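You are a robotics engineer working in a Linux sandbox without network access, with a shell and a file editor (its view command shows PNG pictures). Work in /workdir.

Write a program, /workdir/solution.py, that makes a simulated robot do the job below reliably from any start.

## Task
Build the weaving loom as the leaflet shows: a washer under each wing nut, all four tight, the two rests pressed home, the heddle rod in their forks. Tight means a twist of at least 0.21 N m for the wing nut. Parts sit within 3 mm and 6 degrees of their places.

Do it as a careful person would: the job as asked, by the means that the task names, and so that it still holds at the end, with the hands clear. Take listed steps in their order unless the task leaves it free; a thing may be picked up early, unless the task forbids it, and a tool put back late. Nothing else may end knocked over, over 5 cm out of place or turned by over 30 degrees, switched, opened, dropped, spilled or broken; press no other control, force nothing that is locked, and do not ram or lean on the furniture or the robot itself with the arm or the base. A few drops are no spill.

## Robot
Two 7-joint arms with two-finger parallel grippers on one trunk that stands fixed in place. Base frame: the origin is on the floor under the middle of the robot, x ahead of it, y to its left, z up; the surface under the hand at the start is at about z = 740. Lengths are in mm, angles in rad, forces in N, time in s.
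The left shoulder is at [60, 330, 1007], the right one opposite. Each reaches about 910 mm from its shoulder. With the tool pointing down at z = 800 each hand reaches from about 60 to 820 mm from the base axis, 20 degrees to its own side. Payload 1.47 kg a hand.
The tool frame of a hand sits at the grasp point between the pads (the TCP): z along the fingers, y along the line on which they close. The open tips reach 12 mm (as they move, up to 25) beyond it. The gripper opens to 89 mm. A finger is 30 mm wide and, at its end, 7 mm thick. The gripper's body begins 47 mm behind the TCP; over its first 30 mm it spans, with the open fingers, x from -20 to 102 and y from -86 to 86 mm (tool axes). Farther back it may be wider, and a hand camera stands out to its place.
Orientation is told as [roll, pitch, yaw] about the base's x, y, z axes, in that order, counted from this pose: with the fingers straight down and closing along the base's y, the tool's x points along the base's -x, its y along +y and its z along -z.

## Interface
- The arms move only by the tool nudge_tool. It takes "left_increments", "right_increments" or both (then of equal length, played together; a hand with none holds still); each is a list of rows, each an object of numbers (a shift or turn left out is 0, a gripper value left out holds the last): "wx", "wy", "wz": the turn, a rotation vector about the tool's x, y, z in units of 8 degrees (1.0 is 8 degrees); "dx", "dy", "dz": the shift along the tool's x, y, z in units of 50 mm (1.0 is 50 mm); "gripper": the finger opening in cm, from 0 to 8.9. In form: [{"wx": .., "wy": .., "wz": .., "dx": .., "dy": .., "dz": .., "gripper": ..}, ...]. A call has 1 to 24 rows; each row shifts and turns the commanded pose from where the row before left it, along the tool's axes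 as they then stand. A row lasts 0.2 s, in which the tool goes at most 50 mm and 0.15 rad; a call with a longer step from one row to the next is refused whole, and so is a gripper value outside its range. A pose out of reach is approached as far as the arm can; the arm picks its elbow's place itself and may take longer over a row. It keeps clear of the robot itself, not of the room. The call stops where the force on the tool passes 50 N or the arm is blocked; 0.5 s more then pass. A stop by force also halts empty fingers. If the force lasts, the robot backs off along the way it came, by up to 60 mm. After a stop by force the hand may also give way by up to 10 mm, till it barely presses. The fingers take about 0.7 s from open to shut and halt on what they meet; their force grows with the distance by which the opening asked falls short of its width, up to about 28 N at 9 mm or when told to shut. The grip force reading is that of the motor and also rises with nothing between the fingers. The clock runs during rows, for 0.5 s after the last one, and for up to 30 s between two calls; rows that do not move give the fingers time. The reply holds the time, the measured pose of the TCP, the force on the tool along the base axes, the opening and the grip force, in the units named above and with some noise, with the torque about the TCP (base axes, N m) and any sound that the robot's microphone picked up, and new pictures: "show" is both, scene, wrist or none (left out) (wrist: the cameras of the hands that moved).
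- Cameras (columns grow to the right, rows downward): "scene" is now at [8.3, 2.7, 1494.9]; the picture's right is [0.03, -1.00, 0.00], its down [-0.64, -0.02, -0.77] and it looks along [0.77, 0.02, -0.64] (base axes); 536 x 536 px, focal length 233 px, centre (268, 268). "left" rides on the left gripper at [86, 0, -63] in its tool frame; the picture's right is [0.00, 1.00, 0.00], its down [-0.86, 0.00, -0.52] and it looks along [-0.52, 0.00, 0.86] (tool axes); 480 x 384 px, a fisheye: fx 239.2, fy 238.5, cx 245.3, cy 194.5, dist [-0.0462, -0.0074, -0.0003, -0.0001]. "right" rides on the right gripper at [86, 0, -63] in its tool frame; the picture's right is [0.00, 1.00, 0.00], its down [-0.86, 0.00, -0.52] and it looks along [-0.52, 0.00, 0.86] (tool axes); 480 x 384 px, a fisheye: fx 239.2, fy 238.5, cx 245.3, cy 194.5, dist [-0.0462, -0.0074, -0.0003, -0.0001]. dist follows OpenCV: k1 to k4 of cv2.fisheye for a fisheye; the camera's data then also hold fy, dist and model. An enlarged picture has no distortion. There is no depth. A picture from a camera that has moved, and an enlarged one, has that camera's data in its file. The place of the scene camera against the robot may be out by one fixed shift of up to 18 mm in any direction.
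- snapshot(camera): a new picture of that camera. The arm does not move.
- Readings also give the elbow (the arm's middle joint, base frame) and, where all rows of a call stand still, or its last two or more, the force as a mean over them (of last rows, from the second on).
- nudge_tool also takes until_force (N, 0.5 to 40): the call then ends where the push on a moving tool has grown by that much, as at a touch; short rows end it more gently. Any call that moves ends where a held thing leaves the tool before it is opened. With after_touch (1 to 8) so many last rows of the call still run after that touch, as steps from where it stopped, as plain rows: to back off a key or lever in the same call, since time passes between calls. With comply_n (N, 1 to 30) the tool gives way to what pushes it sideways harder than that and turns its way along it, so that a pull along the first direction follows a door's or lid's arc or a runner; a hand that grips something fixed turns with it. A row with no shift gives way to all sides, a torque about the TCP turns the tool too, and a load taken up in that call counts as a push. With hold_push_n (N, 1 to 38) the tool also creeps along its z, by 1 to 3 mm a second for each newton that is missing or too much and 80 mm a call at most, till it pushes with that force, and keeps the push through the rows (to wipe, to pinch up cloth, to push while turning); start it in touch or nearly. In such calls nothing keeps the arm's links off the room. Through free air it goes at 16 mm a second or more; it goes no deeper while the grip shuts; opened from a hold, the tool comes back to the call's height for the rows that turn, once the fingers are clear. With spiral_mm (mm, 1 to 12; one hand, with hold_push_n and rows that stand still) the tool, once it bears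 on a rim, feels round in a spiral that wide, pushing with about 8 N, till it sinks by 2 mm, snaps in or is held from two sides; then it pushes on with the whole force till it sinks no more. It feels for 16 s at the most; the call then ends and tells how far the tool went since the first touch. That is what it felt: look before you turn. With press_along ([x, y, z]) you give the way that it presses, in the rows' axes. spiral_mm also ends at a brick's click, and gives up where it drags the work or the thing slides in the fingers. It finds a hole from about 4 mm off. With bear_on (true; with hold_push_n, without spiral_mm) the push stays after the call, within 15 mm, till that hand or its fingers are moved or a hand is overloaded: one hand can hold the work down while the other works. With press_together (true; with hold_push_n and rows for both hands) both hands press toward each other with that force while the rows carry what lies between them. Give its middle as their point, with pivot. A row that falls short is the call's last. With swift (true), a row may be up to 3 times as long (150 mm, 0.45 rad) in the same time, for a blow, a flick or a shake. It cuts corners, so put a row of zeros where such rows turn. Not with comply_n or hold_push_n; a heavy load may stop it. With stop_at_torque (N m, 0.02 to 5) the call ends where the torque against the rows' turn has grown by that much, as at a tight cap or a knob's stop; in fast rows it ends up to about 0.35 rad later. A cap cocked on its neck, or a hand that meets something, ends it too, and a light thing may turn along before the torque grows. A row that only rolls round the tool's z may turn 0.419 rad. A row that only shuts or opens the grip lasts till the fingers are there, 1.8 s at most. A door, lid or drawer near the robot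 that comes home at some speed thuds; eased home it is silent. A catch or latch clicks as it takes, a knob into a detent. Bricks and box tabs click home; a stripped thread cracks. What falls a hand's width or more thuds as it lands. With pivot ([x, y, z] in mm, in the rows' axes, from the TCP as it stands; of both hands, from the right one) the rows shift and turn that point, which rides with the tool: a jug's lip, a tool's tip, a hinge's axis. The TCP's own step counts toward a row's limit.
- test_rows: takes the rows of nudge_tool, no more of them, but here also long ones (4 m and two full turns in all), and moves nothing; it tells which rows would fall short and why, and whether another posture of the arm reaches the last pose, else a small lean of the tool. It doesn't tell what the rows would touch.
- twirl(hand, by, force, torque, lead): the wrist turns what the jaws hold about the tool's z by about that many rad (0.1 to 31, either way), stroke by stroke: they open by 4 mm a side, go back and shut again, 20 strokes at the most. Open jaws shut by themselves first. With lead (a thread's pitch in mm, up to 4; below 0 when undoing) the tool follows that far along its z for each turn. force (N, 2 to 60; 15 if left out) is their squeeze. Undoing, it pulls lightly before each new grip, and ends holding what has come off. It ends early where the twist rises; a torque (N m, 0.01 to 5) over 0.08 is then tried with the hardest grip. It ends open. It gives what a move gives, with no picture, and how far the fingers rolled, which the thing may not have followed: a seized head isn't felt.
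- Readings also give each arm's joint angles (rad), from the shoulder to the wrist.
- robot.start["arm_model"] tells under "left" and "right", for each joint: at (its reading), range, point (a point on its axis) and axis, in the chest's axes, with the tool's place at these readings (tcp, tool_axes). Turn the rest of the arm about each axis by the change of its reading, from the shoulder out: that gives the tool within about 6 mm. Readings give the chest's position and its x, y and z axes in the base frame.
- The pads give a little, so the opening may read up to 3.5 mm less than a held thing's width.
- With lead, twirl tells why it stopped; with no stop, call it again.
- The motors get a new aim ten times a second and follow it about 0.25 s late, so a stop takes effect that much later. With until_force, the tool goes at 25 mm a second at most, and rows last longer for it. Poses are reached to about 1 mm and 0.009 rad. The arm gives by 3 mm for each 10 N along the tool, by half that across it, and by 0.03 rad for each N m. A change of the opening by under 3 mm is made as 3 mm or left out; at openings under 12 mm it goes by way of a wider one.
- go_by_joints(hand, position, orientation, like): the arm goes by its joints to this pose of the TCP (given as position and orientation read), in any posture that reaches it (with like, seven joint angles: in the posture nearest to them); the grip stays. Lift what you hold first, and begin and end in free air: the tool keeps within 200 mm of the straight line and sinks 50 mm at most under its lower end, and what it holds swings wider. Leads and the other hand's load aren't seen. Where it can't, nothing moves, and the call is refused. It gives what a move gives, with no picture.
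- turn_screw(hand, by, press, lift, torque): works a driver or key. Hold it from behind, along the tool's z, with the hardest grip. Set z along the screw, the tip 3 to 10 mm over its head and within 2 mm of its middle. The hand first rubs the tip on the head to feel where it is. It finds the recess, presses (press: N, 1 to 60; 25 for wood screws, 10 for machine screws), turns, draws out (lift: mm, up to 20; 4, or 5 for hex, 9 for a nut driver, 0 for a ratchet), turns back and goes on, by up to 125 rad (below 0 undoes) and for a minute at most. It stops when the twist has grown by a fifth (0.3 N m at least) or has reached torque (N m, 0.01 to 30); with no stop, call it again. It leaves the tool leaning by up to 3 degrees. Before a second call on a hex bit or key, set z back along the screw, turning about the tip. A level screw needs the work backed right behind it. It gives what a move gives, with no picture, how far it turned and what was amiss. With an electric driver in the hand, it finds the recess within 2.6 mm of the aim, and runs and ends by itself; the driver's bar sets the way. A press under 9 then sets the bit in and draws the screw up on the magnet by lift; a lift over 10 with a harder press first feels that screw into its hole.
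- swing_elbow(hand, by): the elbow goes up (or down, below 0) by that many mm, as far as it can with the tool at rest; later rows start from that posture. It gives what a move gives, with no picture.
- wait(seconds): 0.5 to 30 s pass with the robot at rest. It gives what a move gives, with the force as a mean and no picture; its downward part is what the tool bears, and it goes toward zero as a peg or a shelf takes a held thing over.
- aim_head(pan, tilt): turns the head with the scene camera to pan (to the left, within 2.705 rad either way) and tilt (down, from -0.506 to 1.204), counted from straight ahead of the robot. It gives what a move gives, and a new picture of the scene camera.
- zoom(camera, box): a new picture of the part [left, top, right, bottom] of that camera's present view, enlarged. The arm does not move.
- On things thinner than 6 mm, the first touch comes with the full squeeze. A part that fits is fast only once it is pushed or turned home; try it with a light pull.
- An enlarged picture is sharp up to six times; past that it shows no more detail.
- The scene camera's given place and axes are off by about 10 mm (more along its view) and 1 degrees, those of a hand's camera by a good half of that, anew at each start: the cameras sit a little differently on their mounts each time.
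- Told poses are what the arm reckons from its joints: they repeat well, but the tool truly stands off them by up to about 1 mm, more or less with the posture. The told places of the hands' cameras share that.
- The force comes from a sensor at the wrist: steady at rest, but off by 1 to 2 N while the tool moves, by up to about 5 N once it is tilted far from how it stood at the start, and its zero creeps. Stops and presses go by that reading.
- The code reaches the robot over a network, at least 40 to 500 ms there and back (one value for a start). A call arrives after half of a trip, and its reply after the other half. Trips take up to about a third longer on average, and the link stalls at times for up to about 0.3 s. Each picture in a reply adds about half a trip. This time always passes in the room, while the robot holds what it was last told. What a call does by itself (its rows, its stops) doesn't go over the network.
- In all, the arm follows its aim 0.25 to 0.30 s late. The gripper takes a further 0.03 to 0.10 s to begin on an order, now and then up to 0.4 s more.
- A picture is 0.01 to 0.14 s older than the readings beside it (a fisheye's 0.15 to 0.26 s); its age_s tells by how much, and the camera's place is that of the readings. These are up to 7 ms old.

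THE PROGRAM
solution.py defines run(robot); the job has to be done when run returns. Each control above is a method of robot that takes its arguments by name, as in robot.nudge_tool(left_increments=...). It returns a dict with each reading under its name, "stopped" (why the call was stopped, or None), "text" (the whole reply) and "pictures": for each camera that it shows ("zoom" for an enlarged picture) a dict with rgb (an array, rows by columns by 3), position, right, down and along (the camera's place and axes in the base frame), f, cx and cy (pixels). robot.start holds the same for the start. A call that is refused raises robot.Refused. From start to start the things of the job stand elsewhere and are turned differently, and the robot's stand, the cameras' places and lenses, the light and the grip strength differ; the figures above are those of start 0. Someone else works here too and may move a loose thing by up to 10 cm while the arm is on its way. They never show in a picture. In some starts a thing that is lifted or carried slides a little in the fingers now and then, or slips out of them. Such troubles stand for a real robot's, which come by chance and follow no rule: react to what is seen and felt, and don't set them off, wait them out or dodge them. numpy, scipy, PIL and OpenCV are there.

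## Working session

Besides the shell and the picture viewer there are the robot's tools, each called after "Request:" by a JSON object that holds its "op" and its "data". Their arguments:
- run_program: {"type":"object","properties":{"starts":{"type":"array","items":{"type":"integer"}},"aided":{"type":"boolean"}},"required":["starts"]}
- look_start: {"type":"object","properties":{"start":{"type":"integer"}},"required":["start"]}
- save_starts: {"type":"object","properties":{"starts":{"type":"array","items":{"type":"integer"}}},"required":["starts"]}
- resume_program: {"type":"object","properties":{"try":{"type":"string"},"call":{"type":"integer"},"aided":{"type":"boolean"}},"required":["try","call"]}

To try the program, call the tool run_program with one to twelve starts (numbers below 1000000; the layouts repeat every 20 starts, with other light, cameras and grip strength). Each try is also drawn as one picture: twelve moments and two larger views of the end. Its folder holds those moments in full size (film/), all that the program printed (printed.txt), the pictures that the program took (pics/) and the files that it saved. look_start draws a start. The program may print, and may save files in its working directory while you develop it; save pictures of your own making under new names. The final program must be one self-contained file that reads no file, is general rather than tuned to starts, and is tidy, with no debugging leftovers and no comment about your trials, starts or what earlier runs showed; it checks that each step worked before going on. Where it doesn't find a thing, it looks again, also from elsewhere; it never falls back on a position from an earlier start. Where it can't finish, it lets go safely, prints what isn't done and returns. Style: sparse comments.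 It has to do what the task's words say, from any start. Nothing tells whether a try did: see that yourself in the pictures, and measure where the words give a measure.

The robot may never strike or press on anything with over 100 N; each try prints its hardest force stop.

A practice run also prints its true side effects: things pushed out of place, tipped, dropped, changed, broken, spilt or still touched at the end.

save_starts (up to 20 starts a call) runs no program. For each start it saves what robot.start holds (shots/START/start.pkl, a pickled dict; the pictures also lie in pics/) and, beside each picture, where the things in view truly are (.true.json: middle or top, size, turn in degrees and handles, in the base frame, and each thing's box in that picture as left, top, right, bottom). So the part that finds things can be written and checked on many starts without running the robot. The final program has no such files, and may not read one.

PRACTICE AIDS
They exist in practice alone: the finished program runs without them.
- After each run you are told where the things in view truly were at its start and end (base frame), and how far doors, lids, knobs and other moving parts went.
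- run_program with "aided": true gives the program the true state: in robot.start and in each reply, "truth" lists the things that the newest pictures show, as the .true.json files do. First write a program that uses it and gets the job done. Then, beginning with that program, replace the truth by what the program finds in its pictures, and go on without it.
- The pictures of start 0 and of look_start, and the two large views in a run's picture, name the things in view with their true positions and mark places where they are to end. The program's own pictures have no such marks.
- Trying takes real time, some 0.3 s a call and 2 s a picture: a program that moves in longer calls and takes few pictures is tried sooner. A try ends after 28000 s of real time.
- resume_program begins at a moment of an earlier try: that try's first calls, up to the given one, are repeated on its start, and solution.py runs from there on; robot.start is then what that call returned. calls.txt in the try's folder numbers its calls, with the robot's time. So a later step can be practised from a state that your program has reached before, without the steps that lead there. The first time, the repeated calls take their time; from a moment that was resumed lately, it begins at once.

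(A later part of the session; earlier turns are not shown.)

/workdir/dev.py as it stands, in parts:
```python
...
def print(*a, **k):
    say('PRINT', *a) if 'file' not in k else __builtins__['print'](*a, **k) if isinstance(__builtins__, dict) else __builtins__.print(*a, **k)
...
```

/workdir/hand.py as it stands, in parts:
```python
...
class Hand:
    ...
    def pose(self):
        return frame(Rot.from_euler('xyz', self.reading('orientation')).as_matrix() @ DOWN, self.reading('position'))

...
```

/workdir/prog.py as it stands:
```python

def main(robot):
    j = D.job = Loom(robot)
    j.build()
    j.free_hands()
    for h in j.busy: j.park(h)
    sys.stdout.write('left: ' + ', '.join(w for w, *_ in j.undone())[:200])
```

View /workdir/tmp/v.png

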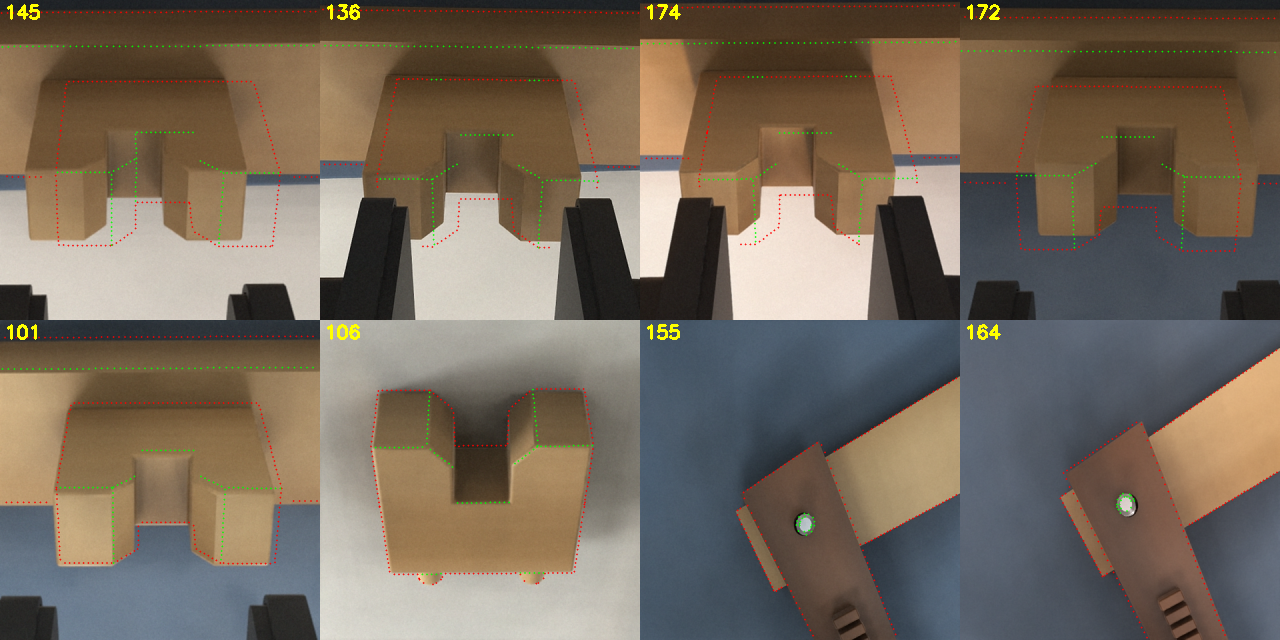

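```bash
cd /workdir; cat > t_shear.py <<'E'
import re,sys,glob,numpy as np
for run in sorted(glob.glob(f'runs/{sys.argv[1]}*')):
    out=[]; step=''
    for l in open(run+'/dev.log'):
        if 'STEP' in l: step=''.join(w[0] for w in l.split()[3].split('_'))+''.join(l.split()[4:5])
        if 'TRUTH' in l:
            g=lambda n:np.array([eval(a) for a in re.findall(n+r' (\[[^\]]*\])',l)])
            R,B=g('rail'),g('beam')
            if len(R)==2 and len(B)==2:
                a=(R[0]-R[1])[:2]; b=(B[0]-B[1])[:2]; a*=np.sign(a[0]); b*=np.sign(b[1])
                out.append(f'{step}:{a@b/np.linalg.norm(b):.1f}/{np.degrees(np.arctan2(-b[0],b[1])):.1f}')
    print(run[-3:],*out)
E
python3 t_shear.py 024
```

```text
151 so3:-1.7/1.5 pr0:-1.6/1.5 pr0:-0.9/1.2 pr1:-0.7/1.5 pr1:-1.4/1.7 pr:-1.4/1.7
153 sn2:6.6/-2.7 pr0:6.0/-2.2 pr0:5.8/-2.4 pr1:4.7/-2.4
154 sn1:2.8/-0.2 sn1:4.6/-0.5 pr0:5.4/-0.7 pr0:6.4/-0.7 pr1:6.2/-1.0 pr1:5.4/-0.7 pr:4.7/-1.5
157 sn2:2.8/-0.2 sn2:5.4/-4.1 pr0:4.4/-4.1 pr0:4.2/-4.4 pr1:5.4/-4.1 pr1:5.6/-3.9 pr:3.4/-4.1
158 so1:2.4/-13.2
159
160 sn0:4.1/-3.2
161 sn2:4.7/-1.5 pr0:4.7/-1.5 pr0:4.9/-1.2 pr1:3.9/-1.2
164 sn0:0.8/-2.4 pr0:0.8/-2.4 pr0:0.8/-2.4 pr1:0.8/-2.4 pr1:0.6/-2.7 pr:0.6/-2.7
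167 sn3:0.9/-1.2 pr0:-0.1/-1.2 pr0:-0.1/-1.2 pr1:-0.1/-1.2
168 sn0:-0.2/-0.2 sn0:-1.9/-1.0 pr0:-0.7/-0.7 pr0:-0.1/-1.2
186 sn1:0.4/0.5 pr0:2.6/0.7
```

```bash
cd /workdir; cat > lf <<'E'
#!/bin/bash
./lg $1 $2 $3 400 | grep -v 'hand=\|TRUTH\|stock board' | sed -E 's/! nudge_tool//; s/hold_push_n/P/; s/stop_at_torque/T/; s/ aim \[[^]]*\]//; s/the commanded pose.*//; s/^ ?([0-9]+)\.[0-9] #[0-9]+/\1/; s/first_carry -> //' | cut -c1-${4:-120}; echo
E
chmod +x lf; ./lf 024_start158 598 611; ./lf 024_start151 636 646;  grep -n 'passed 50\|50 N\|force on the tool pass' runs/024_start167/dev.log | cut -c1-200; ./lf 024_start167 400 450 150
```

```text
598 lower 0.38 miss [-0.07 0.39] F [1. -0.2 -0.3] w 2.8
603 P=4 T=0.07 [727.6 121.4 826.7] w 2.8 F [0.2 0.2 3.5] M 0.04 J7 -1.239
607 PRINT the wings of a nut are not between the fingers

638 P=4 T=0.07 [532. 77.9 822.6] w 2.7 F [0.8 -2.6 4.1] M 0.02 J7 1.234
643 PRINT the wings of a nut are not between the fingers

100: 388.8 #277    ! nudge_tool stopped in row 1 (right hand): the force on the tool passed its limit at 50 N (the readings are from after the stop); the commanded pose is now the measured one |  q 
400 v91 met 0.77 <wing nut [736.9 -188.5 758.] yaw 55.0 tilt 116.1>
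400 (<[706. -231. 754.] right c4.2 w32+9 p0/r-0->p76 [404. -74. 745.]> True) 4.1s
414 inspect v93 r <wing nut [712.6 -232.5 759.5] yaw 96.5 tilt 118.3> d [-1.5 -2. 0.7 -2. -0.4 -9.6] met 0.59
414 clasp <[705. -233. 755.] right c3.4 w32+9 p0/r-1->p77 [404. -74. 745.]>
425 lower -1.42 miss [-0.02 0.4] F [0.3 0.3 -0.2] w 41.2
426 grip 22.8 31.9
428 regard v94 r w 31.9 [-19.6 -0.7 17.2] yaw 91.4 tilt 65.0 d [-0.7 3.3 -0.5 6.4 4.4 -3.2] met 0.87
428 put <[706. -233. 798.] right c3.4 w32+9 p0/r-1->p77 [404. -74. 745.]>
441 regard v95 r w 31.9 [-19.6 -0.7 17.2] yaw 92.8 tilt 65.2 d [-0. -0.1 0. 0.3 1.2 3.3] met 0.88
445 lower 7.69 miss [0.78 0.02] F [0.8 -0.7 -0.9] w 31.9
445 PRINT something is in the way of the wing nut
445 put_back right
446 lower 7.46 miss [-0.4 -0.2] F [0.5 -0.3 0.9] w 31.9
449 survey
```

```bash
cd /workdir; ./lf 024_start167 365 398 200; ./lg 024_start167 441 447 250 | grep '!'; ./lf 024_start158 350 550 110 | grep -v '^[0-9]* \(grip\|lower\|clasp\|study\|put \)' | head -30
```

```text
369 v88 met 0.66 <wing nut [749.3 -106.9 756.2] yaw 149.9 tilt 98.5>
369 (<[732. -183. 754.] right c3.7 w32+9 p0/r0->p75 [401. 26. 745.]> True) 3.4s
381 inspect v90 r <wing nut [737. -189. 757.9] yaw 56.1 tilt 115.8> d [-1.3 -0.1 0.2 0.5 -2.6 -1.3] met 0.61
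381 clasp <[730. -185. 754.] right c2.2 w32+9 p0/r0->p75 [401. 26. 745.]>
387 lower -1.18 miss [0.64 0.14] F [0.1 0.6 2.3] w 40.9
388  stopped in row 1 (right hand): the force on the tool passed its limit at 50 N (the readings are from after the stop); 
388 grip 22.8 31.9
392 study <wing nut [737. -189. 757.9] yaw 56.1 tilt 115.8>

350 gauge v81 washer 1 met 0.83 [-0.3 -0.9 0.9]
350 STEP start_nut 1
362 v82 met 0.62 <wing nut [630.6 -300.6 756.1] yaw -149.8 tilt 98.3>
372 v84 met 0.61 <wing nut [541.8 -220.2 756.2] yaw 156.3 tilt 98.9>
381 v86 met 0.52 <wing nut [743. -177.3 760.3] yaw -28.7 tilt 115.7>
390 v88 met 0.76 <wing nut [584.9 -186.3 757.9] yaw -0.0 tilt 115.8>
390 (<[635. -308. 755.] right c2.3 w32+9 p-17/r-11->p56 [453. 117. 743.]> True) 1.4s
398 inspect v90 r <wing nut [630. -298.9 756.2] yaw -149.8 tilt 98.7> d [-0.3 0.3 -1.8 -0.6 -0.1 0.8] met 0.70
413 v91 met 0.58 <wing nut [630.5 -300.9 756.2] yaw -149.7 tilt 98.5>
413 (<[635. -308. 755.] right c2.9 w32+9 p25/r10->p-36 [455. 15. 744.]> True) 2.6s
426 inspect v93 r <wing nut [630.6 -300.9 756.1] yaw -149.5 tilt 98.3> d [-0. 0. 0. 0.1 -1.1 4.3] met 0.71
444 v94 met 0.61 <wing nut [630.4 -300.8 756.2] yaw -149.9 tilt 98.5>
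444 (<[635. -308. 755.] right c2.9 w32+9 p-34/r-12->p27 [450. 18. 744.]> True) 1.8s
454 inspect v96 r <wing nut [629. -297.8 756.2] yaw -149.8 tilt 98.5> d [-0.2 0.5 -3.2 -0. -0.2 -0.4] met 0.70
468 v97 met 0.63 <wing nut [630.7 -300.5 756.2] yaw -149.9 tilt 98.6>
468 (<[635. -308. 755.] right c3.0 w32+9 p42/r11->p-24 [457. 17. 744.]> True) 1.6s
480 inspect v99 r <wing nut [630.6 -300.3 756.1] yaw -150.1 tilt 97.5> d [-0. 0.1 -0.3 2.1 0.5 -1.3] met 0.74
498 v100 met 0.44 <wing nut [630.8 -300.8 758.3] yaw -149.7 tilt 98.5>
498 (<[635. -308. 757.] right c2.9 w32+9 p0/r-11->p67 [452. 25. 744.]> True) 8.5s
514 inspect v102 r <wing nut [630.1 -299.4 756.2] yaw -149.7 tilt 98.5> d [0.4 2.4 -1.2 -0. -0.1 1.] met 0.65
530 regard v103 r w 32.1 [-18.6 -0.1 20.3] yaw 89.8 tilt 81.8 d [-0.1 -2.2 0.2 0.8 -1.7 10.3] met 0.80
540 regard v104 r w 32.1 [-19.3 -0. 20.7] yaw 90.2 tilt 81.3 d [0.1 0.5 -0.6 -0.8 0.5 0.8] met 0.80
549 inspect v105 r <wing nut [451.5 24.8 740.] yaw -139.5 tilt 0.0> d [1.1 0.7 -0.9 -0. -0. 6.8] met 0.44
549 STEP start_nut 1
549 (<[451. 25. 749.] left c0.9 w2+14 p-0/r-0->p0 [727. 121. 797.]> True) 0.0s
```

```bash
cd /workdir; ./lf 024_start158 398 530 100 | grep 'grip\|lower' | tr '\n' ';'; echo; ./lf 024_start168 846 1000 125 | grep -v 'gauge\|refit\|survey\|<\(rail\|beam\|wing\|heddle\)' | head -24; ./lf 024_start164 690 712 110 | grep -v P= | tail -22 | cut -c1-90 | grep -v '^[0-9]* \['
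```

```text
404 lower 4.69 miss [-0.2 -1.13] F [0. -0.3 0.3] w 40.5;432 lower 4.16 miss [0.12 -0.24] F [0.3 -0.4 0.4] w 40.5;459 lower 4.81 miss [0.7 -0.39] F [0.3 -0.2 0.2] w 40.5;486 lower 5.08 miss [0.04 -0.27] F [0.4 -0.3 0.] w 40.5;526 lower 2.00 miss [0.29 0.03] F [0.4 0.1 0.6] w 40.7;527 grip 22.8 32.1;
846 [680.2 51.9 877.5] w 24.1 F [0. -0.4 0.1] M -0.02 J7 0.398
846 STEP put_rest 1
846 PRINT a rest is missing
890 audit [] built 7 [[0.4, 1.4], [-1.6, 1.5]]
890 STEP put_rest 1
890 study <rest [656.7 -351.5 761.9] yaw -94.0 tilt 0.0>
904 [381.1 519. 980.4] w 88.8 F [-0.1 -0.1 0.1] M 0.0 J7 -0.414
910 [596.2 -350.2 874.] w 88.8 F [0.5 0.5 -0.4] M -0.01 J7 -0.079
912 [595.8 -280.1 874.] w 88.8 F [0.7 0.4 0.] M -0.01 J7 0.065
912 PRINT a rest is not where it was
965 audit [] built 7 [[-0.0, 1.1], [-1.6, 1.1]]
965 STEP put_rest 1
965 study <rest [657.6 -351.5 762.1] yaw -93.7 tilt 0.0>
979 [379.6 520.9 981.3] w 88.8 F [0. 0.1 0.3] M -0.01 J7 -0.421
985 [595.6 -350.2 873.2] w 88.8 F [0.2 0.5 0.1] M -0.02 J7 -0.089
987 [595.4 -280.4 873.6] w 88.8 F [0.1 0.5 0.] M -0.01 J7 0.054
987 PRINT a rest is not where it was

698 until_force=6 [473.8 213.3 808.7] w 40.0 F [0.4 -0.2 0.4] M 0.06 J7 2.424
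698 lower 2.54 miss [0.31 0.38] F [0.4 -0.2 0.4] w 40.0
701 until_force=15 [473.3 212.9 808.6] w 40.0 F [0. -0.2 2.3] M 0.06 J7 2.428
702 until_force=6 [473.3 213. 808.6] w 40.0 F [0.6 0.1 0.6] M 0.08 J7 2.426
702 lower 2.44 miss [-0.19 0.08] F [0.6 0.1 0.6] w 40.0
706 until_force=15 [472.8 212.7 808.5] w 40.0 F [-1.3 -1.3 3.3] M -0.04 J7 2.423
707 until_force=6 [473.4 213.4 808.6] w 40.0 F [0.8 0.3 0.9] M 0.03 J7 2.426
707 lower 2.44 miss [-0.09 0.48] F [0.8 0.3 0.9] w 40.0
709 PRINT a rest does not go into its holes
709 put_back right
```

```bash
cd /workdir; ls; wc -l geom.py parts.py see.py bench.py hand.py plan.py work.py job.py dev.py prog.py prog_x.py dry.py; cat mk.sh build.sh ed.py
```

```text
__pycache__
base.py
bench.py
build.sh
cal1.py
cal2.py
cal3.py
cal4.py
cal5.py
dev.py
devfit.py
devview.py
dry.py
ed.py
fing.py
fit_nut.py
fit_rest.py
geom.py
hand.py
job.py
kin.py
lf
lg
mk.sh
mont.py
old
parts.py
pics
plan.py
prog.py
prog_x.py
runs
see.py
shots
showlog.py
solution.py
start0
t_arm.py
t_aud.py
t_aud2.py
t_cal.py
t_col.py
t_d.py
t_det.py
t_mos.py
t_nut.py
t_pin.py
t_plan.py
t_prof.py
t_ref.py
t_refit.py
t_reg.py
t_rest.sh
t_roll.py
t_shear.py
t_show.py
t_sight.py
tmp
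work.py
   330 geom.py
   118 parts.py
   139 see.py
   213 bench.py
   316 hand.py
   257 plan.py
   281 work.py
   483 job.py
   150 dev.py
     7 prog.py
    41 prog_x.py
   116 dry.py
  2451 total
#!/bin/bash
./build.sh geom.py parts.py see.py bench.py hand.py plan.py work.py job.py dev.py ${1:-prog.py} && python3 -m py_compile solution.py && (python3 -m pyflakes solution.py 2>/dev/null | grep -v 'redefinition\|imported but' | head)
#!/bin/bash
# usage: build.sh files...  -> solution.py
cat "$@" | grep -v '^from \(geom\|work\|bench\|parts\|hand\|see\|job\|plan\) import' > solution.py
def sub(f,a,b):
    s=open(f).read(); assert s.count(a)==1,(f,a,s.count(a)); open(f,'w').write(s.replace(a,b))
def between(f,a,b,new):
    s=open(f).read(); i=s.index(a); j=s.index(b,i) if b else len(s); open(f,'w').write(s[:i]+new+s[j:])
```

```bash
cd /workdir; cat job.py
```

```text
from work import *

BEAM_TOP = RAIL_H + BEAM_H
CORNERS = np.array([(s * HOLE_X, t * STUD_X, STUD_TOP) for s in (1, -1) for t in (1, -1)])
PLACES = [(kind, slot) for kind in (rail, beam, washer, nut, rest, rod) for slot in range(kind.count)]
AROUND_NUT, PINCH_Z = 42, 10.5 + tip_depth(2.5)
SEATED, TIGHT = 0.07, 0.3


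def any_way(place):
    return [(0.0, frame(rz(a), place)) for a in np.arange(12) * np.pi / 6]


def upright(thing):
    return thing.T[2, 2] > 0.98


class Frame(Worker):
    """Keeps track of what is built. The site has the rails along its y; slots count from far to near and from left to right."""

    site = checked = None

    def mounted(self, kind, slot):
        return next((t for t in self.bench.all(kind, built=True) if t.slot == slot), None)

    def built(self):
        return [t for t in self.bench.things[1:] if t.built]

    def mount(self, thing, slot):
        thing.built, thing.slot = True, slot
        thing.offset = inv(self.place(thing.kind, slot)) @ thing.T

    def stud_tops(self):
        return np.array([top for side in (0, 1) for top in
                         sorted(apply(self.mounted(rail, side).T, [(s * STUD_X, 0, STUD_TOP) for s in (1, -1)]), key=lambda p: -p[1])])

    def place(self, kind, slot):
        """Where a part belongs, as the rails lie now."""
        if kind is rail:
            return self.site @ frame(p=(HOLE_X, -HOLE_X)[slot] * X) @ QUARTER
        if kind is rest:
            return self.mounted(rail, slot).T @ frame(p=RAIL_H * UP)
        tops = self.stud_tops()
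        if kind in (washer, nut):
            return frame(p=tops[slot] + (BEAM_TOP + WASHER_H * (kind is nut) - STUD_TOP) * UP)
        a, b = tops[[slot, slot + 2]] if kind is beam else (tops[:2].mean(0), tops[2:].mean(0))
        return frame(heading(a - b), (a + b) / 2 + (RAIL_H + 28 * (kind is rod) - STUD_TOP) * UP)

    def follow_rails(self, poses):
        """Puts the rails at these poses, and the site and all that is built on them to suit."""
        for side, T in enumerate(poses):
            self.mounted(rail, side).T = T
        tops = self.stud_tops()
        self.site = frame(heading(tops[0] - tops[1]), np.r_[tops[:2, :2].mean(0), BOARD_Z]) @ inv(QUARTER) @ frame(p=-HOLE_X * X)
        for t in self.built():
            t.T = t.T if t.kind is rail else self.place(t.kind, t.slot) @ t.offset

    def refit(self, views, point, reach=4.0, around=45):
        """Moves the rails to suit these views of what lies around the point, the last view most closely."""
        rails = [self.mounted(rail, side).T for side in (0, 1)]
        rails = [frame(rz(yaw_of(T)), np.r_[T[:2, 3], BOARD_Z]) for T in rails]
        centre, axes = frame(p=point), self.site[:3, :3]
        shares = [(T[:3, 3] - point) @ axes[:, 0] / (2 * HOLE_X) for T in rails]
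        near = self.bench.near(point, around + 45)
        parts = [t for t in near if t in self.built() and t.kind is not nut and t.gap(point)[0] < around]
        sights = [[v.behind([t for t in near if t is not own]) for v in views] for own in parts]
        askew = [(v.tool - views[-1].tool)[:3, 1] for v in views]

        def move(x):
            whole = nudged(centre, np.r_[x[:3], 0, 0, x[3]]) @ inv(centre)
            self.follow_rails([whole @ nudged(T, share * np.r_[axes[:, :2] @ x[4:6], 0, 0, x[6]]) for T, share in zip(rails, shares)])

        def place(x):
            move(x)
            play = {beam: np.r_[x[8:10], 0], washer: np.r_[x[10:12], 0]}
            return [(v, t.kind.shape, shifted(t.T, play.get(t.kind, 0) + x[7] * by))
                    for t, sight in zip(parts, sights) for v, by in zip(sight, askew)]

        loose = 0.4 if len(self.bench.all(beam, built=True)) == 2 else reach
        best, most = np.zeros(12), 0.45
        for wide, tinted in ((reach, 0.6), (reach, 0), (3 * reach, 0.6)):
            x, met = fit(place, [wide, wide, 1.2, 0.4 * wide, loose, wide, loose, 0.7, 0.6, 0.6, 0.3, 0.3], wide, rounds=8, tinted=tinted)
            best, most = (x, met) if met > most + 0.05 else (best, most)
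            if most > 0.7:
                break
        move(best)
        if not best.any():
            raise Lost('the frame is not where it was')

    def gauge(self, views, kind, slot):
        """The pose of a part at that place in these views, or None if they show none."""
        known, home = self.mounted(kind, slot), self.place(kind, slot)
        if kind is nut:
            starts, spread, reach = [lifted(home, 2) @ frame(rz(a)) for a in np.arange(6) * np.pi / 6], [0.3, 0.3, 3, 0, 0, 20], 3
        elif kind is rest:
            starts, spread, reach = [lifted(home, h) for h in (0, 4, 8)], [0.5, 0.5, 3, 1, 1, 1], 2
        else:
            starts, spread, reach = [known.T if kind is rail else home], [0.7, 0.7, 0.5, 0, 0, 0.3], 1.5
        T, met = max((self.bench.fit(views, Thing(kind, T), spread, reach, [known], rounds=8, tinted=0) for T in starts), key=lambda f: f[1])
        if kind is nut:
            met = np.sqrt(met * np.mean([agreement(view, Thing(nut, T), []) for view in views]))
        return T if met > 0.35 else None

    def covered(self, thing):
        return any(t.middle[2] > thing.middle[2] + 1 and t.gap(thing.points).min() < 2 for t in self.built())

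    def audit(self):
        """Looks straight down on the rails: measures them and sees what is on them; gives the parts that are gone."""
        tops = self.stud_tops()
        spots = [tops[0], tops[:2].mean(0), tops[1], tops[3], tops[2:].mean(0), tops[2]]
        spots = spots if len(self.built()) >= PLACES.index((rest, 0)) else [spots[k] for k in (0, 2, 3, 5)]
        stands = {hand: [hand.eye_pose(spot, (0, 0.5, -0.5)[self.surveys % 3], 135) for spot in spots] for hand in self.hands}
        hand = max(self.hands, key=lambda h: min(h.arm.slack(T) for T in stands[h]))
        self.go(hand, hand.above(stands[hand][0], 0), opening=89)
        views = []
        for spot, stand in zip(spots, stands[hand]):
            hand.insist(hand.move(hand.above(stand, 0), pause=2))
            views.append(hand.look(spot - 20 * UP, 42))
        self.refit(views, self.site[:3, 3], 4, 200)
        gone = [t for t in self.built() if not t.fast and not self.covered(t) and self.gauge(views, t.kind, t.slot) is None]
        self.bench.things = [t for t in self.bench.things if t not in gone]
        for kind, slot in PLACES[2:]:
            if not self.mounted(kind, slot) and all(self.mounted(*place) for place in PLACES[:PLACES.index((kind, 0))]):
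                T = self.gauge(views, kind, slot)
                if T is not None:
                    self.bench.things.append(Thing(kind, T))
                    self.mount(self.bench.things[-1], slot)
        self.checked = len(self.built())
        return gone

    def check(self):
        for thing in self.audit():
            raise Lost(f'a {thing.kind.name} is not in its place')

    def find_frame(self, views):
        """Finds the rails under the beams anew, wherever the frame was pushed."""
        kept, self.bench.things = self.bench.things, self.bench.things[:1]
        found = self.bench.search(views, rail, 2, self.site[:2, 3] - 270, (540, 540))
        self.bench.things = kept
        if len(found) < 2:
            raise Lost('the frame is not in sight')
        found.sort(key=lambda t: -t.middle @ self.site[:3, 0])
        self.follow_rails([nearer_way(t.T, self.mounted(rail, side).T) for side, t in enumerate(found)])
        self.refit(views, self.site[:3, 3], 5, 200)

    def take_stock(self, views):
        self.checked = None
        self.bench.things = [t for t in self.bench.things if t.built]
        if self.bench.all(beam):
            try:
                self.refit(views, self.site[:3, 3], 5, 200)
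            except Lost:
                self.find_frame(views)
        else:
            for thing in self.built():
                thing.T, met = self.bench.fit(views, thing, [4, 4, 0.3, 0.1, 0.1, 2], 4)
                thing.built = met > 0.5
        if len(self.bench.all(rail, built=True)) == 2:
            self.audit()
        super().take_stock(views)


class Loom(Frame):
    """The steps of the job."""

    def begin(self):
        def cost(site):
            x, y = (site[:3, 3] - self.bench.board[:3, 3])[:2]
            blocking = sum(self.in_the_way(t, site) for t in self.bench.things[1:])
            return 0.4 * max(20 - self.slack_at(apply(site, CORNERS)), 0) + blocking + abs(x + 55) / 50 + abs(y - 30) / 200

        self.prepare()
        sites = (self.bench.board @ frame(p=[x, y, 0]) for x in (-68, -62, -55) for y in range(-20, 150, 10))
        self.site = self.first_site = min(sites, key=cost)

    def slack_at(self, tops):
        tools = frames(pointing(0), tops + 35 * UP)
        return np.max([hand.arm.slack(tools) for hand in self.hands], 0).min()

    def in_the_way(self, thing, site):
        return (not thing.built and thing.kind is not rail
                and (np.abs(apply(inv(site), thing.points)[:, :2]) < [HOLE_X + 24, 146]).all(1).any())

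    def lay_rail(self):
        """Lays a rail, or first clears one thing out of its way."""
        for kind in {t.kind for t in self.bench.things if self.in_the_way(t, self.site)}:
            self.loose(kind)
        blocking = [t for t in self.bench.things if self.in_the_way(t, self.site)]
        slots = [side for side in (0, 1) if not self.mounted(rail, side)]
        if blocking:
            return self.put_aside(blocking[0])
        if len(self.loose(rail)) < len(slots):
            raise Lost('a rail is missing')
        options = []
        for thing, side in product(self.loose(rail), slots):
            place = Thing(rail, self.place(rail, side))
            if all(place.gap(t.points).min() > 5 for t in self.bench.all(rail) if t is not thing):
                carry = self.planner.carries(thing, thing.T, either_way(place.T), GRIPS[rail])
                options.append((carry.cost if carry else 99, thing, side))
        if not options:
            return self.put_aside(min(self.loose(rail), key=lambda t: t.middle[0]))
        _, thing, side = min(options, key=lambda o: o[0])
        self.put(self.fetch(rail, either_way(self.place(rail, side)), suits=lambda t: t is thing), 0.35)
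        self.mount(thing, side)
        self.site = nearer_way(thing.T, self.place(rail, side)) @ inv(self.place(rail, side)) @ self.site
        self.checked = None

    def correction(self):
        """How the near rail has to move for the frame to be square and within reach; None if it is."""
        near, framed = self.mounted(rail, 1).T, len(self.bench.all(beam, built=True)) == 2
        off = (apply(inv(self.site), self.stud_tops()) - CORNERS)[2:]
        if framed and self.slack_at(self.stud_tops()) < 3:
            return frame(p=self.first_site[:3, 3] - self.site[:3, 3])
        if framed and abs(off[:, 1].mean()) > 3 and not any(t.fast for t in self.built()):
            return frame(p=-off[:, 1].mean() * self.site[:3, 1])
        if not framed and (abs(off[:, 1].mean()) > 1.8 or np.abs(off[:, 0]).max() > 1.3):
            return nearer_way(self.place(rail, 1), near) @ inv(near)
        return None

    def slide_rail(self):
        thing, change, self.checked = self.mounted(rail, 1), self.correction(), None
        carry = self.planner.carries(thing, thing.T, [(0, thing.T)], GRIPS[rail])
        carry = carry and self.approach(carry)
        if carry and self.clasp(carry):
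            hand, start = carry.hand, thing.T
            self.regard(hand)
            tool = change @ carry.tool @ carry.grasp @ inv(hand.grasp)
            tool = frame(rz(yaw_of(tool @ inv(hand.pose))) @ hand.pose[:3, :3], np.r_[tool[:2, 3], hand.pose[2, 3]])
            hand.insist(hand.move(tool, step=1 + np.linalg.norm(tool - hand.pose) / 20, pause=1))
            hand.settle(tool, 0.3, STUD_X)
            self.let_go(hand, carry.release)
            if self.bench.all(beam, built=True):
                along = self.site[:3, 0] * ((thing.T - start)[:3, 3] @ self.site[:3, 0])
                self.follow_rails([shifted(self.mounted(rail, 0).T, along), thing.T])

    def sight_stud(self, hand, corner, last):
        """Measures a stud from two sides, turning the wrist in between and at last to that angle, and then the load."""
        top, views = self.stud_tops()[corner], []
        for angle in (last - 1.45 * np.sign(last), last):
            hand.insist(hand.follow(hand.wound(angle), pause=2))
            views.append(hand.look(top - 10 * UP, 24))
        self.refit(views, top)
        self.regard(hand)
        return views

    def set_in(self, thing, slot):
        """Looks whether a part that was let go is in its place, and counts it as built if so."""
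        hand, thing.T = self.busy[0], nearer_way(self.place(thing.kind, slot), thing.T)
        self.mount(thing, slot)
        if self.gauge(self.pictures_of(hand, thing), thing.kind, slot) is None:
            thing.built = False
            raise Lost(f'a {thing.kind.name} is not in its place')

    def lay_beam(self, end):
        carry = self.fetch(beam, either_way(self.place(beam, end)))
        hand, entry = carry.hand, STUD_TOP - RAIL_H

        def tool():
            return nearer_way(self.place(beam, end), carry.goal) @ inv(hand.grasp)

        for _ in range(3):
            self.go(hand, hand.above(shifted(tool(), (-90, 90)[end] * self.site[:3, 1]), entry + 60))
            self.regard(hand)
            tops = self.stud_tops()[[end, end + 2]]
            self.refit([hand.look(top - 10 * UP, 30) for top in tops], tops.mean(0), 3, HOLE_X)
            hand.insist(hand.move(lifted(tool(), entry + 22)))
            self.line_up(hand, tool(), entry + 3, 0.3, step=10)
            if self.ease_in(hand, lifted(tool(), entry - 7), 2, 4) and self.lower(hand, tool(), 1.0, force=7) < 6:
                self.let_go(hand, carry.release, 70)
                return self.set_in(carry.thing, end)
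            self.rise(hand, entry + 20)
        raise Trouble('a beam does not go onto its studs')

    def put_washer(self, corner):
        carry = self.fetch(washer, any_way(self.stud_tops()[corner] - 6 * UP))
        hand, thing = carry.hand, carry.thing
        for _ in range(3):
            self.go(hand, hand.above(carry.goal @ inv(hand.grasp), 35))
            self.sight_stud(hand, corner, hand.winding)
            tool = frame(rz(yaw_of(thing.T)), self.stud_tops()[corner]) @ inv(hand.grasp)
            self.line_up(hand, tool, 3, 0.3, step=10)
            if self.ease_in(hand, lifted(tool, -7), 3, 4.5):
                self.let_go(hand, carry.release, 30)
                return self.set_in(thing, corner)
            self.rise(hand, 25)
        raise Trouble('a washer does not go onto its stud')

    def start_nut(self, corner):
        """Sets a wing nut on the stud and screws it on, or first stands one on its foot."""
        goals = any_way(self.stud_tops()[corner])
        if not self.planner.cheapest(self.loose(nut, upright), lambda thing: goals, [NUT_WINGS]):
            return self.put(self.fetch(nut, self.planner.upright_goals()))
        carry = self.fetch(nut, goals, [NUT_WINGS], upright)
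        hand, thing = carry.hand, carry.thing
        for _ in range(3):
            self.go(hand, hand.above(carry.goal @ inv(carry.grasp), 30))
            if self.gauge(self.sight_stud(hand, corner, 1.8)[1:], washer, corner) is None:
                raise Lost('a washer is not in its place')
            if np.linalg.norm(hand.grasp[:2, 3]) > 2 or not upright(thing):
                raise Trouble('a wing nut has slid in the fingers')
            tool = shifted(hand.aim, self.stud_tops()[corner] - apply(hand.aim, hand.grasp[:3, 3]))
            self.line_up(hand, tool, 2.5, 0.3, step=10)
            if self.ease_in(hand, lifted(tool, -5), 3, 3):
                hand.load = None
                self.mount(thing, corner)
                return self.screw_on(corner, hand)
            self.rise(hand, 25)
        raise Trouble('a wing nut does not go onto its stud')

    def pinch_nut(self, corner):
        """Takes a nut on its stud by the wings."""
        thing = self.mounted(nut, corner)
        tool = frame(pointing(0), self.place(nut, corner)[:3, 3] + PINCH_Z * UP)
        hand = max(self.hands, key=lambda h: min(h.arm.slack(tool), 40) + 20 * (h in self.busy))
        self.go(hand, hand.above(tool, 35), opening=AROUND_NUT)
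        views = []
        for angle in (0.3, 1.8):
            hand.insist(hand.follow(hand.wound(angle), pause=2))
            views.append(hand.look(thing.middle, 26))
        self.refit(views, thing.middle, 3)
        T = self.gauge(views, nut, corner)
        if T is None:
            raise Lost('a wing nut is not to be seen on its stud')
        thing.T = frame(rz(yaw_of(T)), np.r_[self.stud_tops()[corner][:2], T[2, 3]])
        hand.insist(hand.follow(hand.rolled(-wrap(yaw_of(T) - yaw_of(hand.aim) + 0.6, np.pi) + 0.6), pause=1))
        tool = frame(hand.aim[:3, :3], thing.T[:3, 3] + PINCH_Z * UP)
        self.line_up(hand, tool, 20)
        if self.lower(hand, tool) > 2:
            raise Trouble('the hand does not get around a wing nut')
        hand.grip(0)
        return hand

    def grip_anew(self, hand, axis, height):
        """Lets go of the wings, goes back by half a turn if the wrist has room for that, and pinches them again."""
        hand.aim = hand.pose
        back = frame(rz(yaw_of(hand.pose)) @ np.diag([1, -1, -1]), np.r_[axis, height])
        count = 8 * (hand.winding < -0.3)
        poses = [hand.aim] + [back @ frame(rz(-np.pi * k / 8)) for k in range(count + 1)]
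        hand.insist(hand.follow(poses, pause=2, openings={0: AROUND_NUT, len(poses) + 1: 0}))
        if not 1.5 < hand.opening < 4:
            raise Lost('the wings of a nut are not between the fingers')

    def screw_on(self, corner, hand=None):
        """Runs a nut down by half turns until it bears on the washer, and then tightens it."""
        hand = hand or self.pinch_nut(corner)
        thing, axis, seat = self.mounted(nut, corner), self.stud_tops()[corner][:2], self.place(nut, corner)[2, 3]
        gap = min(thing.T[2, 3] - seat, 5.5)
        for _ in range(20):
            start = hand.winding
            stopped = hand.follow(hand.rolled(min(start + 2.8, np.pi), 0.41 if gap > 1.8 else 0.14), hold_push_n=4, stop_at_torque=SEATED)
            gap = max(gap - (start - hand.winding) / 6, 0)
            thing.T = frame(rz(yaw_of(hand.pose)), np.r_[axis, seat + gap])
            self.mount(thing, corner)
            self.grip_anew(hand, axis, seat + gap + PINCH_Z)
            if stopped and gap < 2.5 and self.tighten(hand):
                thing.T, thing.fast = frame(rz(yaw_of(hand.pose)), np.r_[axis, seat]), True
                self.mount(thing, corner)
                return self.let_go(hand, AROUND_NUT, 30)
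        raise Trouble('a wing nut does not get tight')

    def tighten(self, hand):
        """Turns the pinched nut on while pressing the frame to the board; tells whether the twist rose as it should."""
        hand.follow([hand.aim] * 4, hold_push_n=20)
        stopped = hand.follow(hand.rolled(min(1.4, hand.winding + 2.8), 0.04), hold_push_n=20, stop_at_torque=TIGHT)
        hand.aim = hand.pose
        return 'torque' in (stopped or '')

    def put_rest(self, side):
        carry = self.fetch(rest, either_way(lifted(self.place(rest, side), 3)))
        hand, thing = carry.hand, carry.thing

        def tool():
            return nearer_way(self.place(rest, side), carry.goal) @ inv(hand.grasp)

        for _ in range(3):
            self.go(hand, hand.above(tool(), 55))
            middle = self.place(rest, side)[:3, 3]
            self.refit([hand.look(middle, 35)], middle, 3)
            self.regard(hand)
            self.line_up(hand, tool(), 14.5, 0.35, step=10)
            if self.ease_in(hand, lifted(tool(), 8), 1.5, 6):
                self.lower(hand, tool(), force=15)
                self.mount(thing, side)
                self.let_go(hand, carry.release)
                return
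            self.rise(hand, 30)
        raise Trouble('a rest does not go into its holes')

    def press_rest(self, side):
        thing, home = self.mounted(rest, side), self.place(rest, side)
        tool = frame(pointing(yaw_of(self.site)), home[:3, 3] + (38 + tip_depth(24)) * UP)
        hand = max(self.hands, key=lambda h: min(h.arm.slack(tool), 40) + 20 * (h in self.busy))
        self.go(hand, hand.above(tool, 45), opening=24)
        self.line_up(hand, tool, 20)
        self.lower(hand, tool, 2)
        for force in (10, 20, 30, 38):
            hand.follow([hand.aim] * 8, hold_push_n=force)
            hand.aim = hand.pose
        self.rise(hand, 45)
        T = self.gauge(self.pictures_of(hand, thing), rest, side)
        if T is None:
            raise Lost('a rest is not in its place')
        thing.T, thing.fast = T, True
        self.mount(thing, side)

    def put_rod(self):
        carry = self.fetch(rod, either_way(self.place(rod, 0)))
        hand = carry.hand

        def tool():
            return nearer_way(self.place(rod, 0), carry.goal) @ inv(hand.grasp)

        self.go(hand, hand.above(shifted(tool(), -70 * self.site[:3, 1]), 60))
        self.regard(hand)
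        middles = np.array([self.mounted(rest, side).middle for side in (0, 1)])
        self.refit([hand.look(middle, 36) for middle in middles], middles.mean(0), 3, HOLE_X)
        hand.insist(hand.move(lifted(tool(), 40)))
        self.line_up(hand, tool(), 18, 0.4, step=10)
        if not self.ease_in(hand, tool(), 2.5, 5):
            raise Trouble('the rod does not go into the forks')
        self.let_go(hand, carry.release, 70)
        self.set_in(carry.thing, 0)

    def undone(self):
        """What is still to do, in order: words, step and its arguments."""
        if self.site is None:
            yield 'find the parts', self.begin
            return
        for side in range(2):
            if not self.mounted(rail, side):
                yield f'lay rail {side + 1}', self.lay_rail
        count = len(self.built())
        if len(self.bench.all(rail, built=True)) == 2:
            if self.checked is None or (count != self.checked and count in (2, 8, len(PLACES))):
                yield 'check the frame', self.check
            elif count == self.checked and self.correction() is not None:
                yield 'square the frame', self.slide_rail
        for end in range(2):
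            if not self.mounted(beam, end):
                yield f'lay beam {end + 1}', self.lay_beam, end
        for corner in (0, 2, 1, 3):
            if not self.mounted(washer, corner):
                yield f'put on washer {corner + 1}', self.put_washer, corner
        for corner in range(4):
            if not self.mounted(nut, corner):
                yield f'screw on wing nut {corner + 1}', self.start_nut, corner
            elif not self.mounted(nut, corner).fast:
                yield f'tighten wing nut {corner + 1}', self.screw_on, corner
        for side in range(2):
            if not self.mounted(rest, side):
                yield f'set in rest {side + 1}', self.put_rest, side
            elif not self.mounted(rest, side).fast:
                yield f'press home rest {side + 1}', self.press_rest, side
        if not self.mounted(rod, 0):
            yield 'lay the heddle rod in the forks', self.put_rod

    def free_hands(self):
        for hand in self.hands:
            if hand.load and not hand.load.built:
                self.put_back(hand)
            elif hand.pose[2, 3] < SWING_Z:
                self.let_go(hand, max(hand.opening + 5, AROUND_NUT * (hand.opening < 12)))

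    def build(self):
        """Does step after step; after a mishap it puts down what it holds and looks at everything anew."""
        tries, upset = Counter(), False
        while True:
            words, step, *arguments = next(self.undone(), (None, None))
            stage = words, self.site is not None and len(self.built())
            tries[stage] += 1
            if step is None or tries[stage] > 11:
                return
            try:
                if upset:
                    self.free_hands()
                    if self.site is not None:
                        self.survey()
                else:
                    step(*arguments)
                upset = False
            except Trouble as trouble:
                print(trouble)
                upset = True
```

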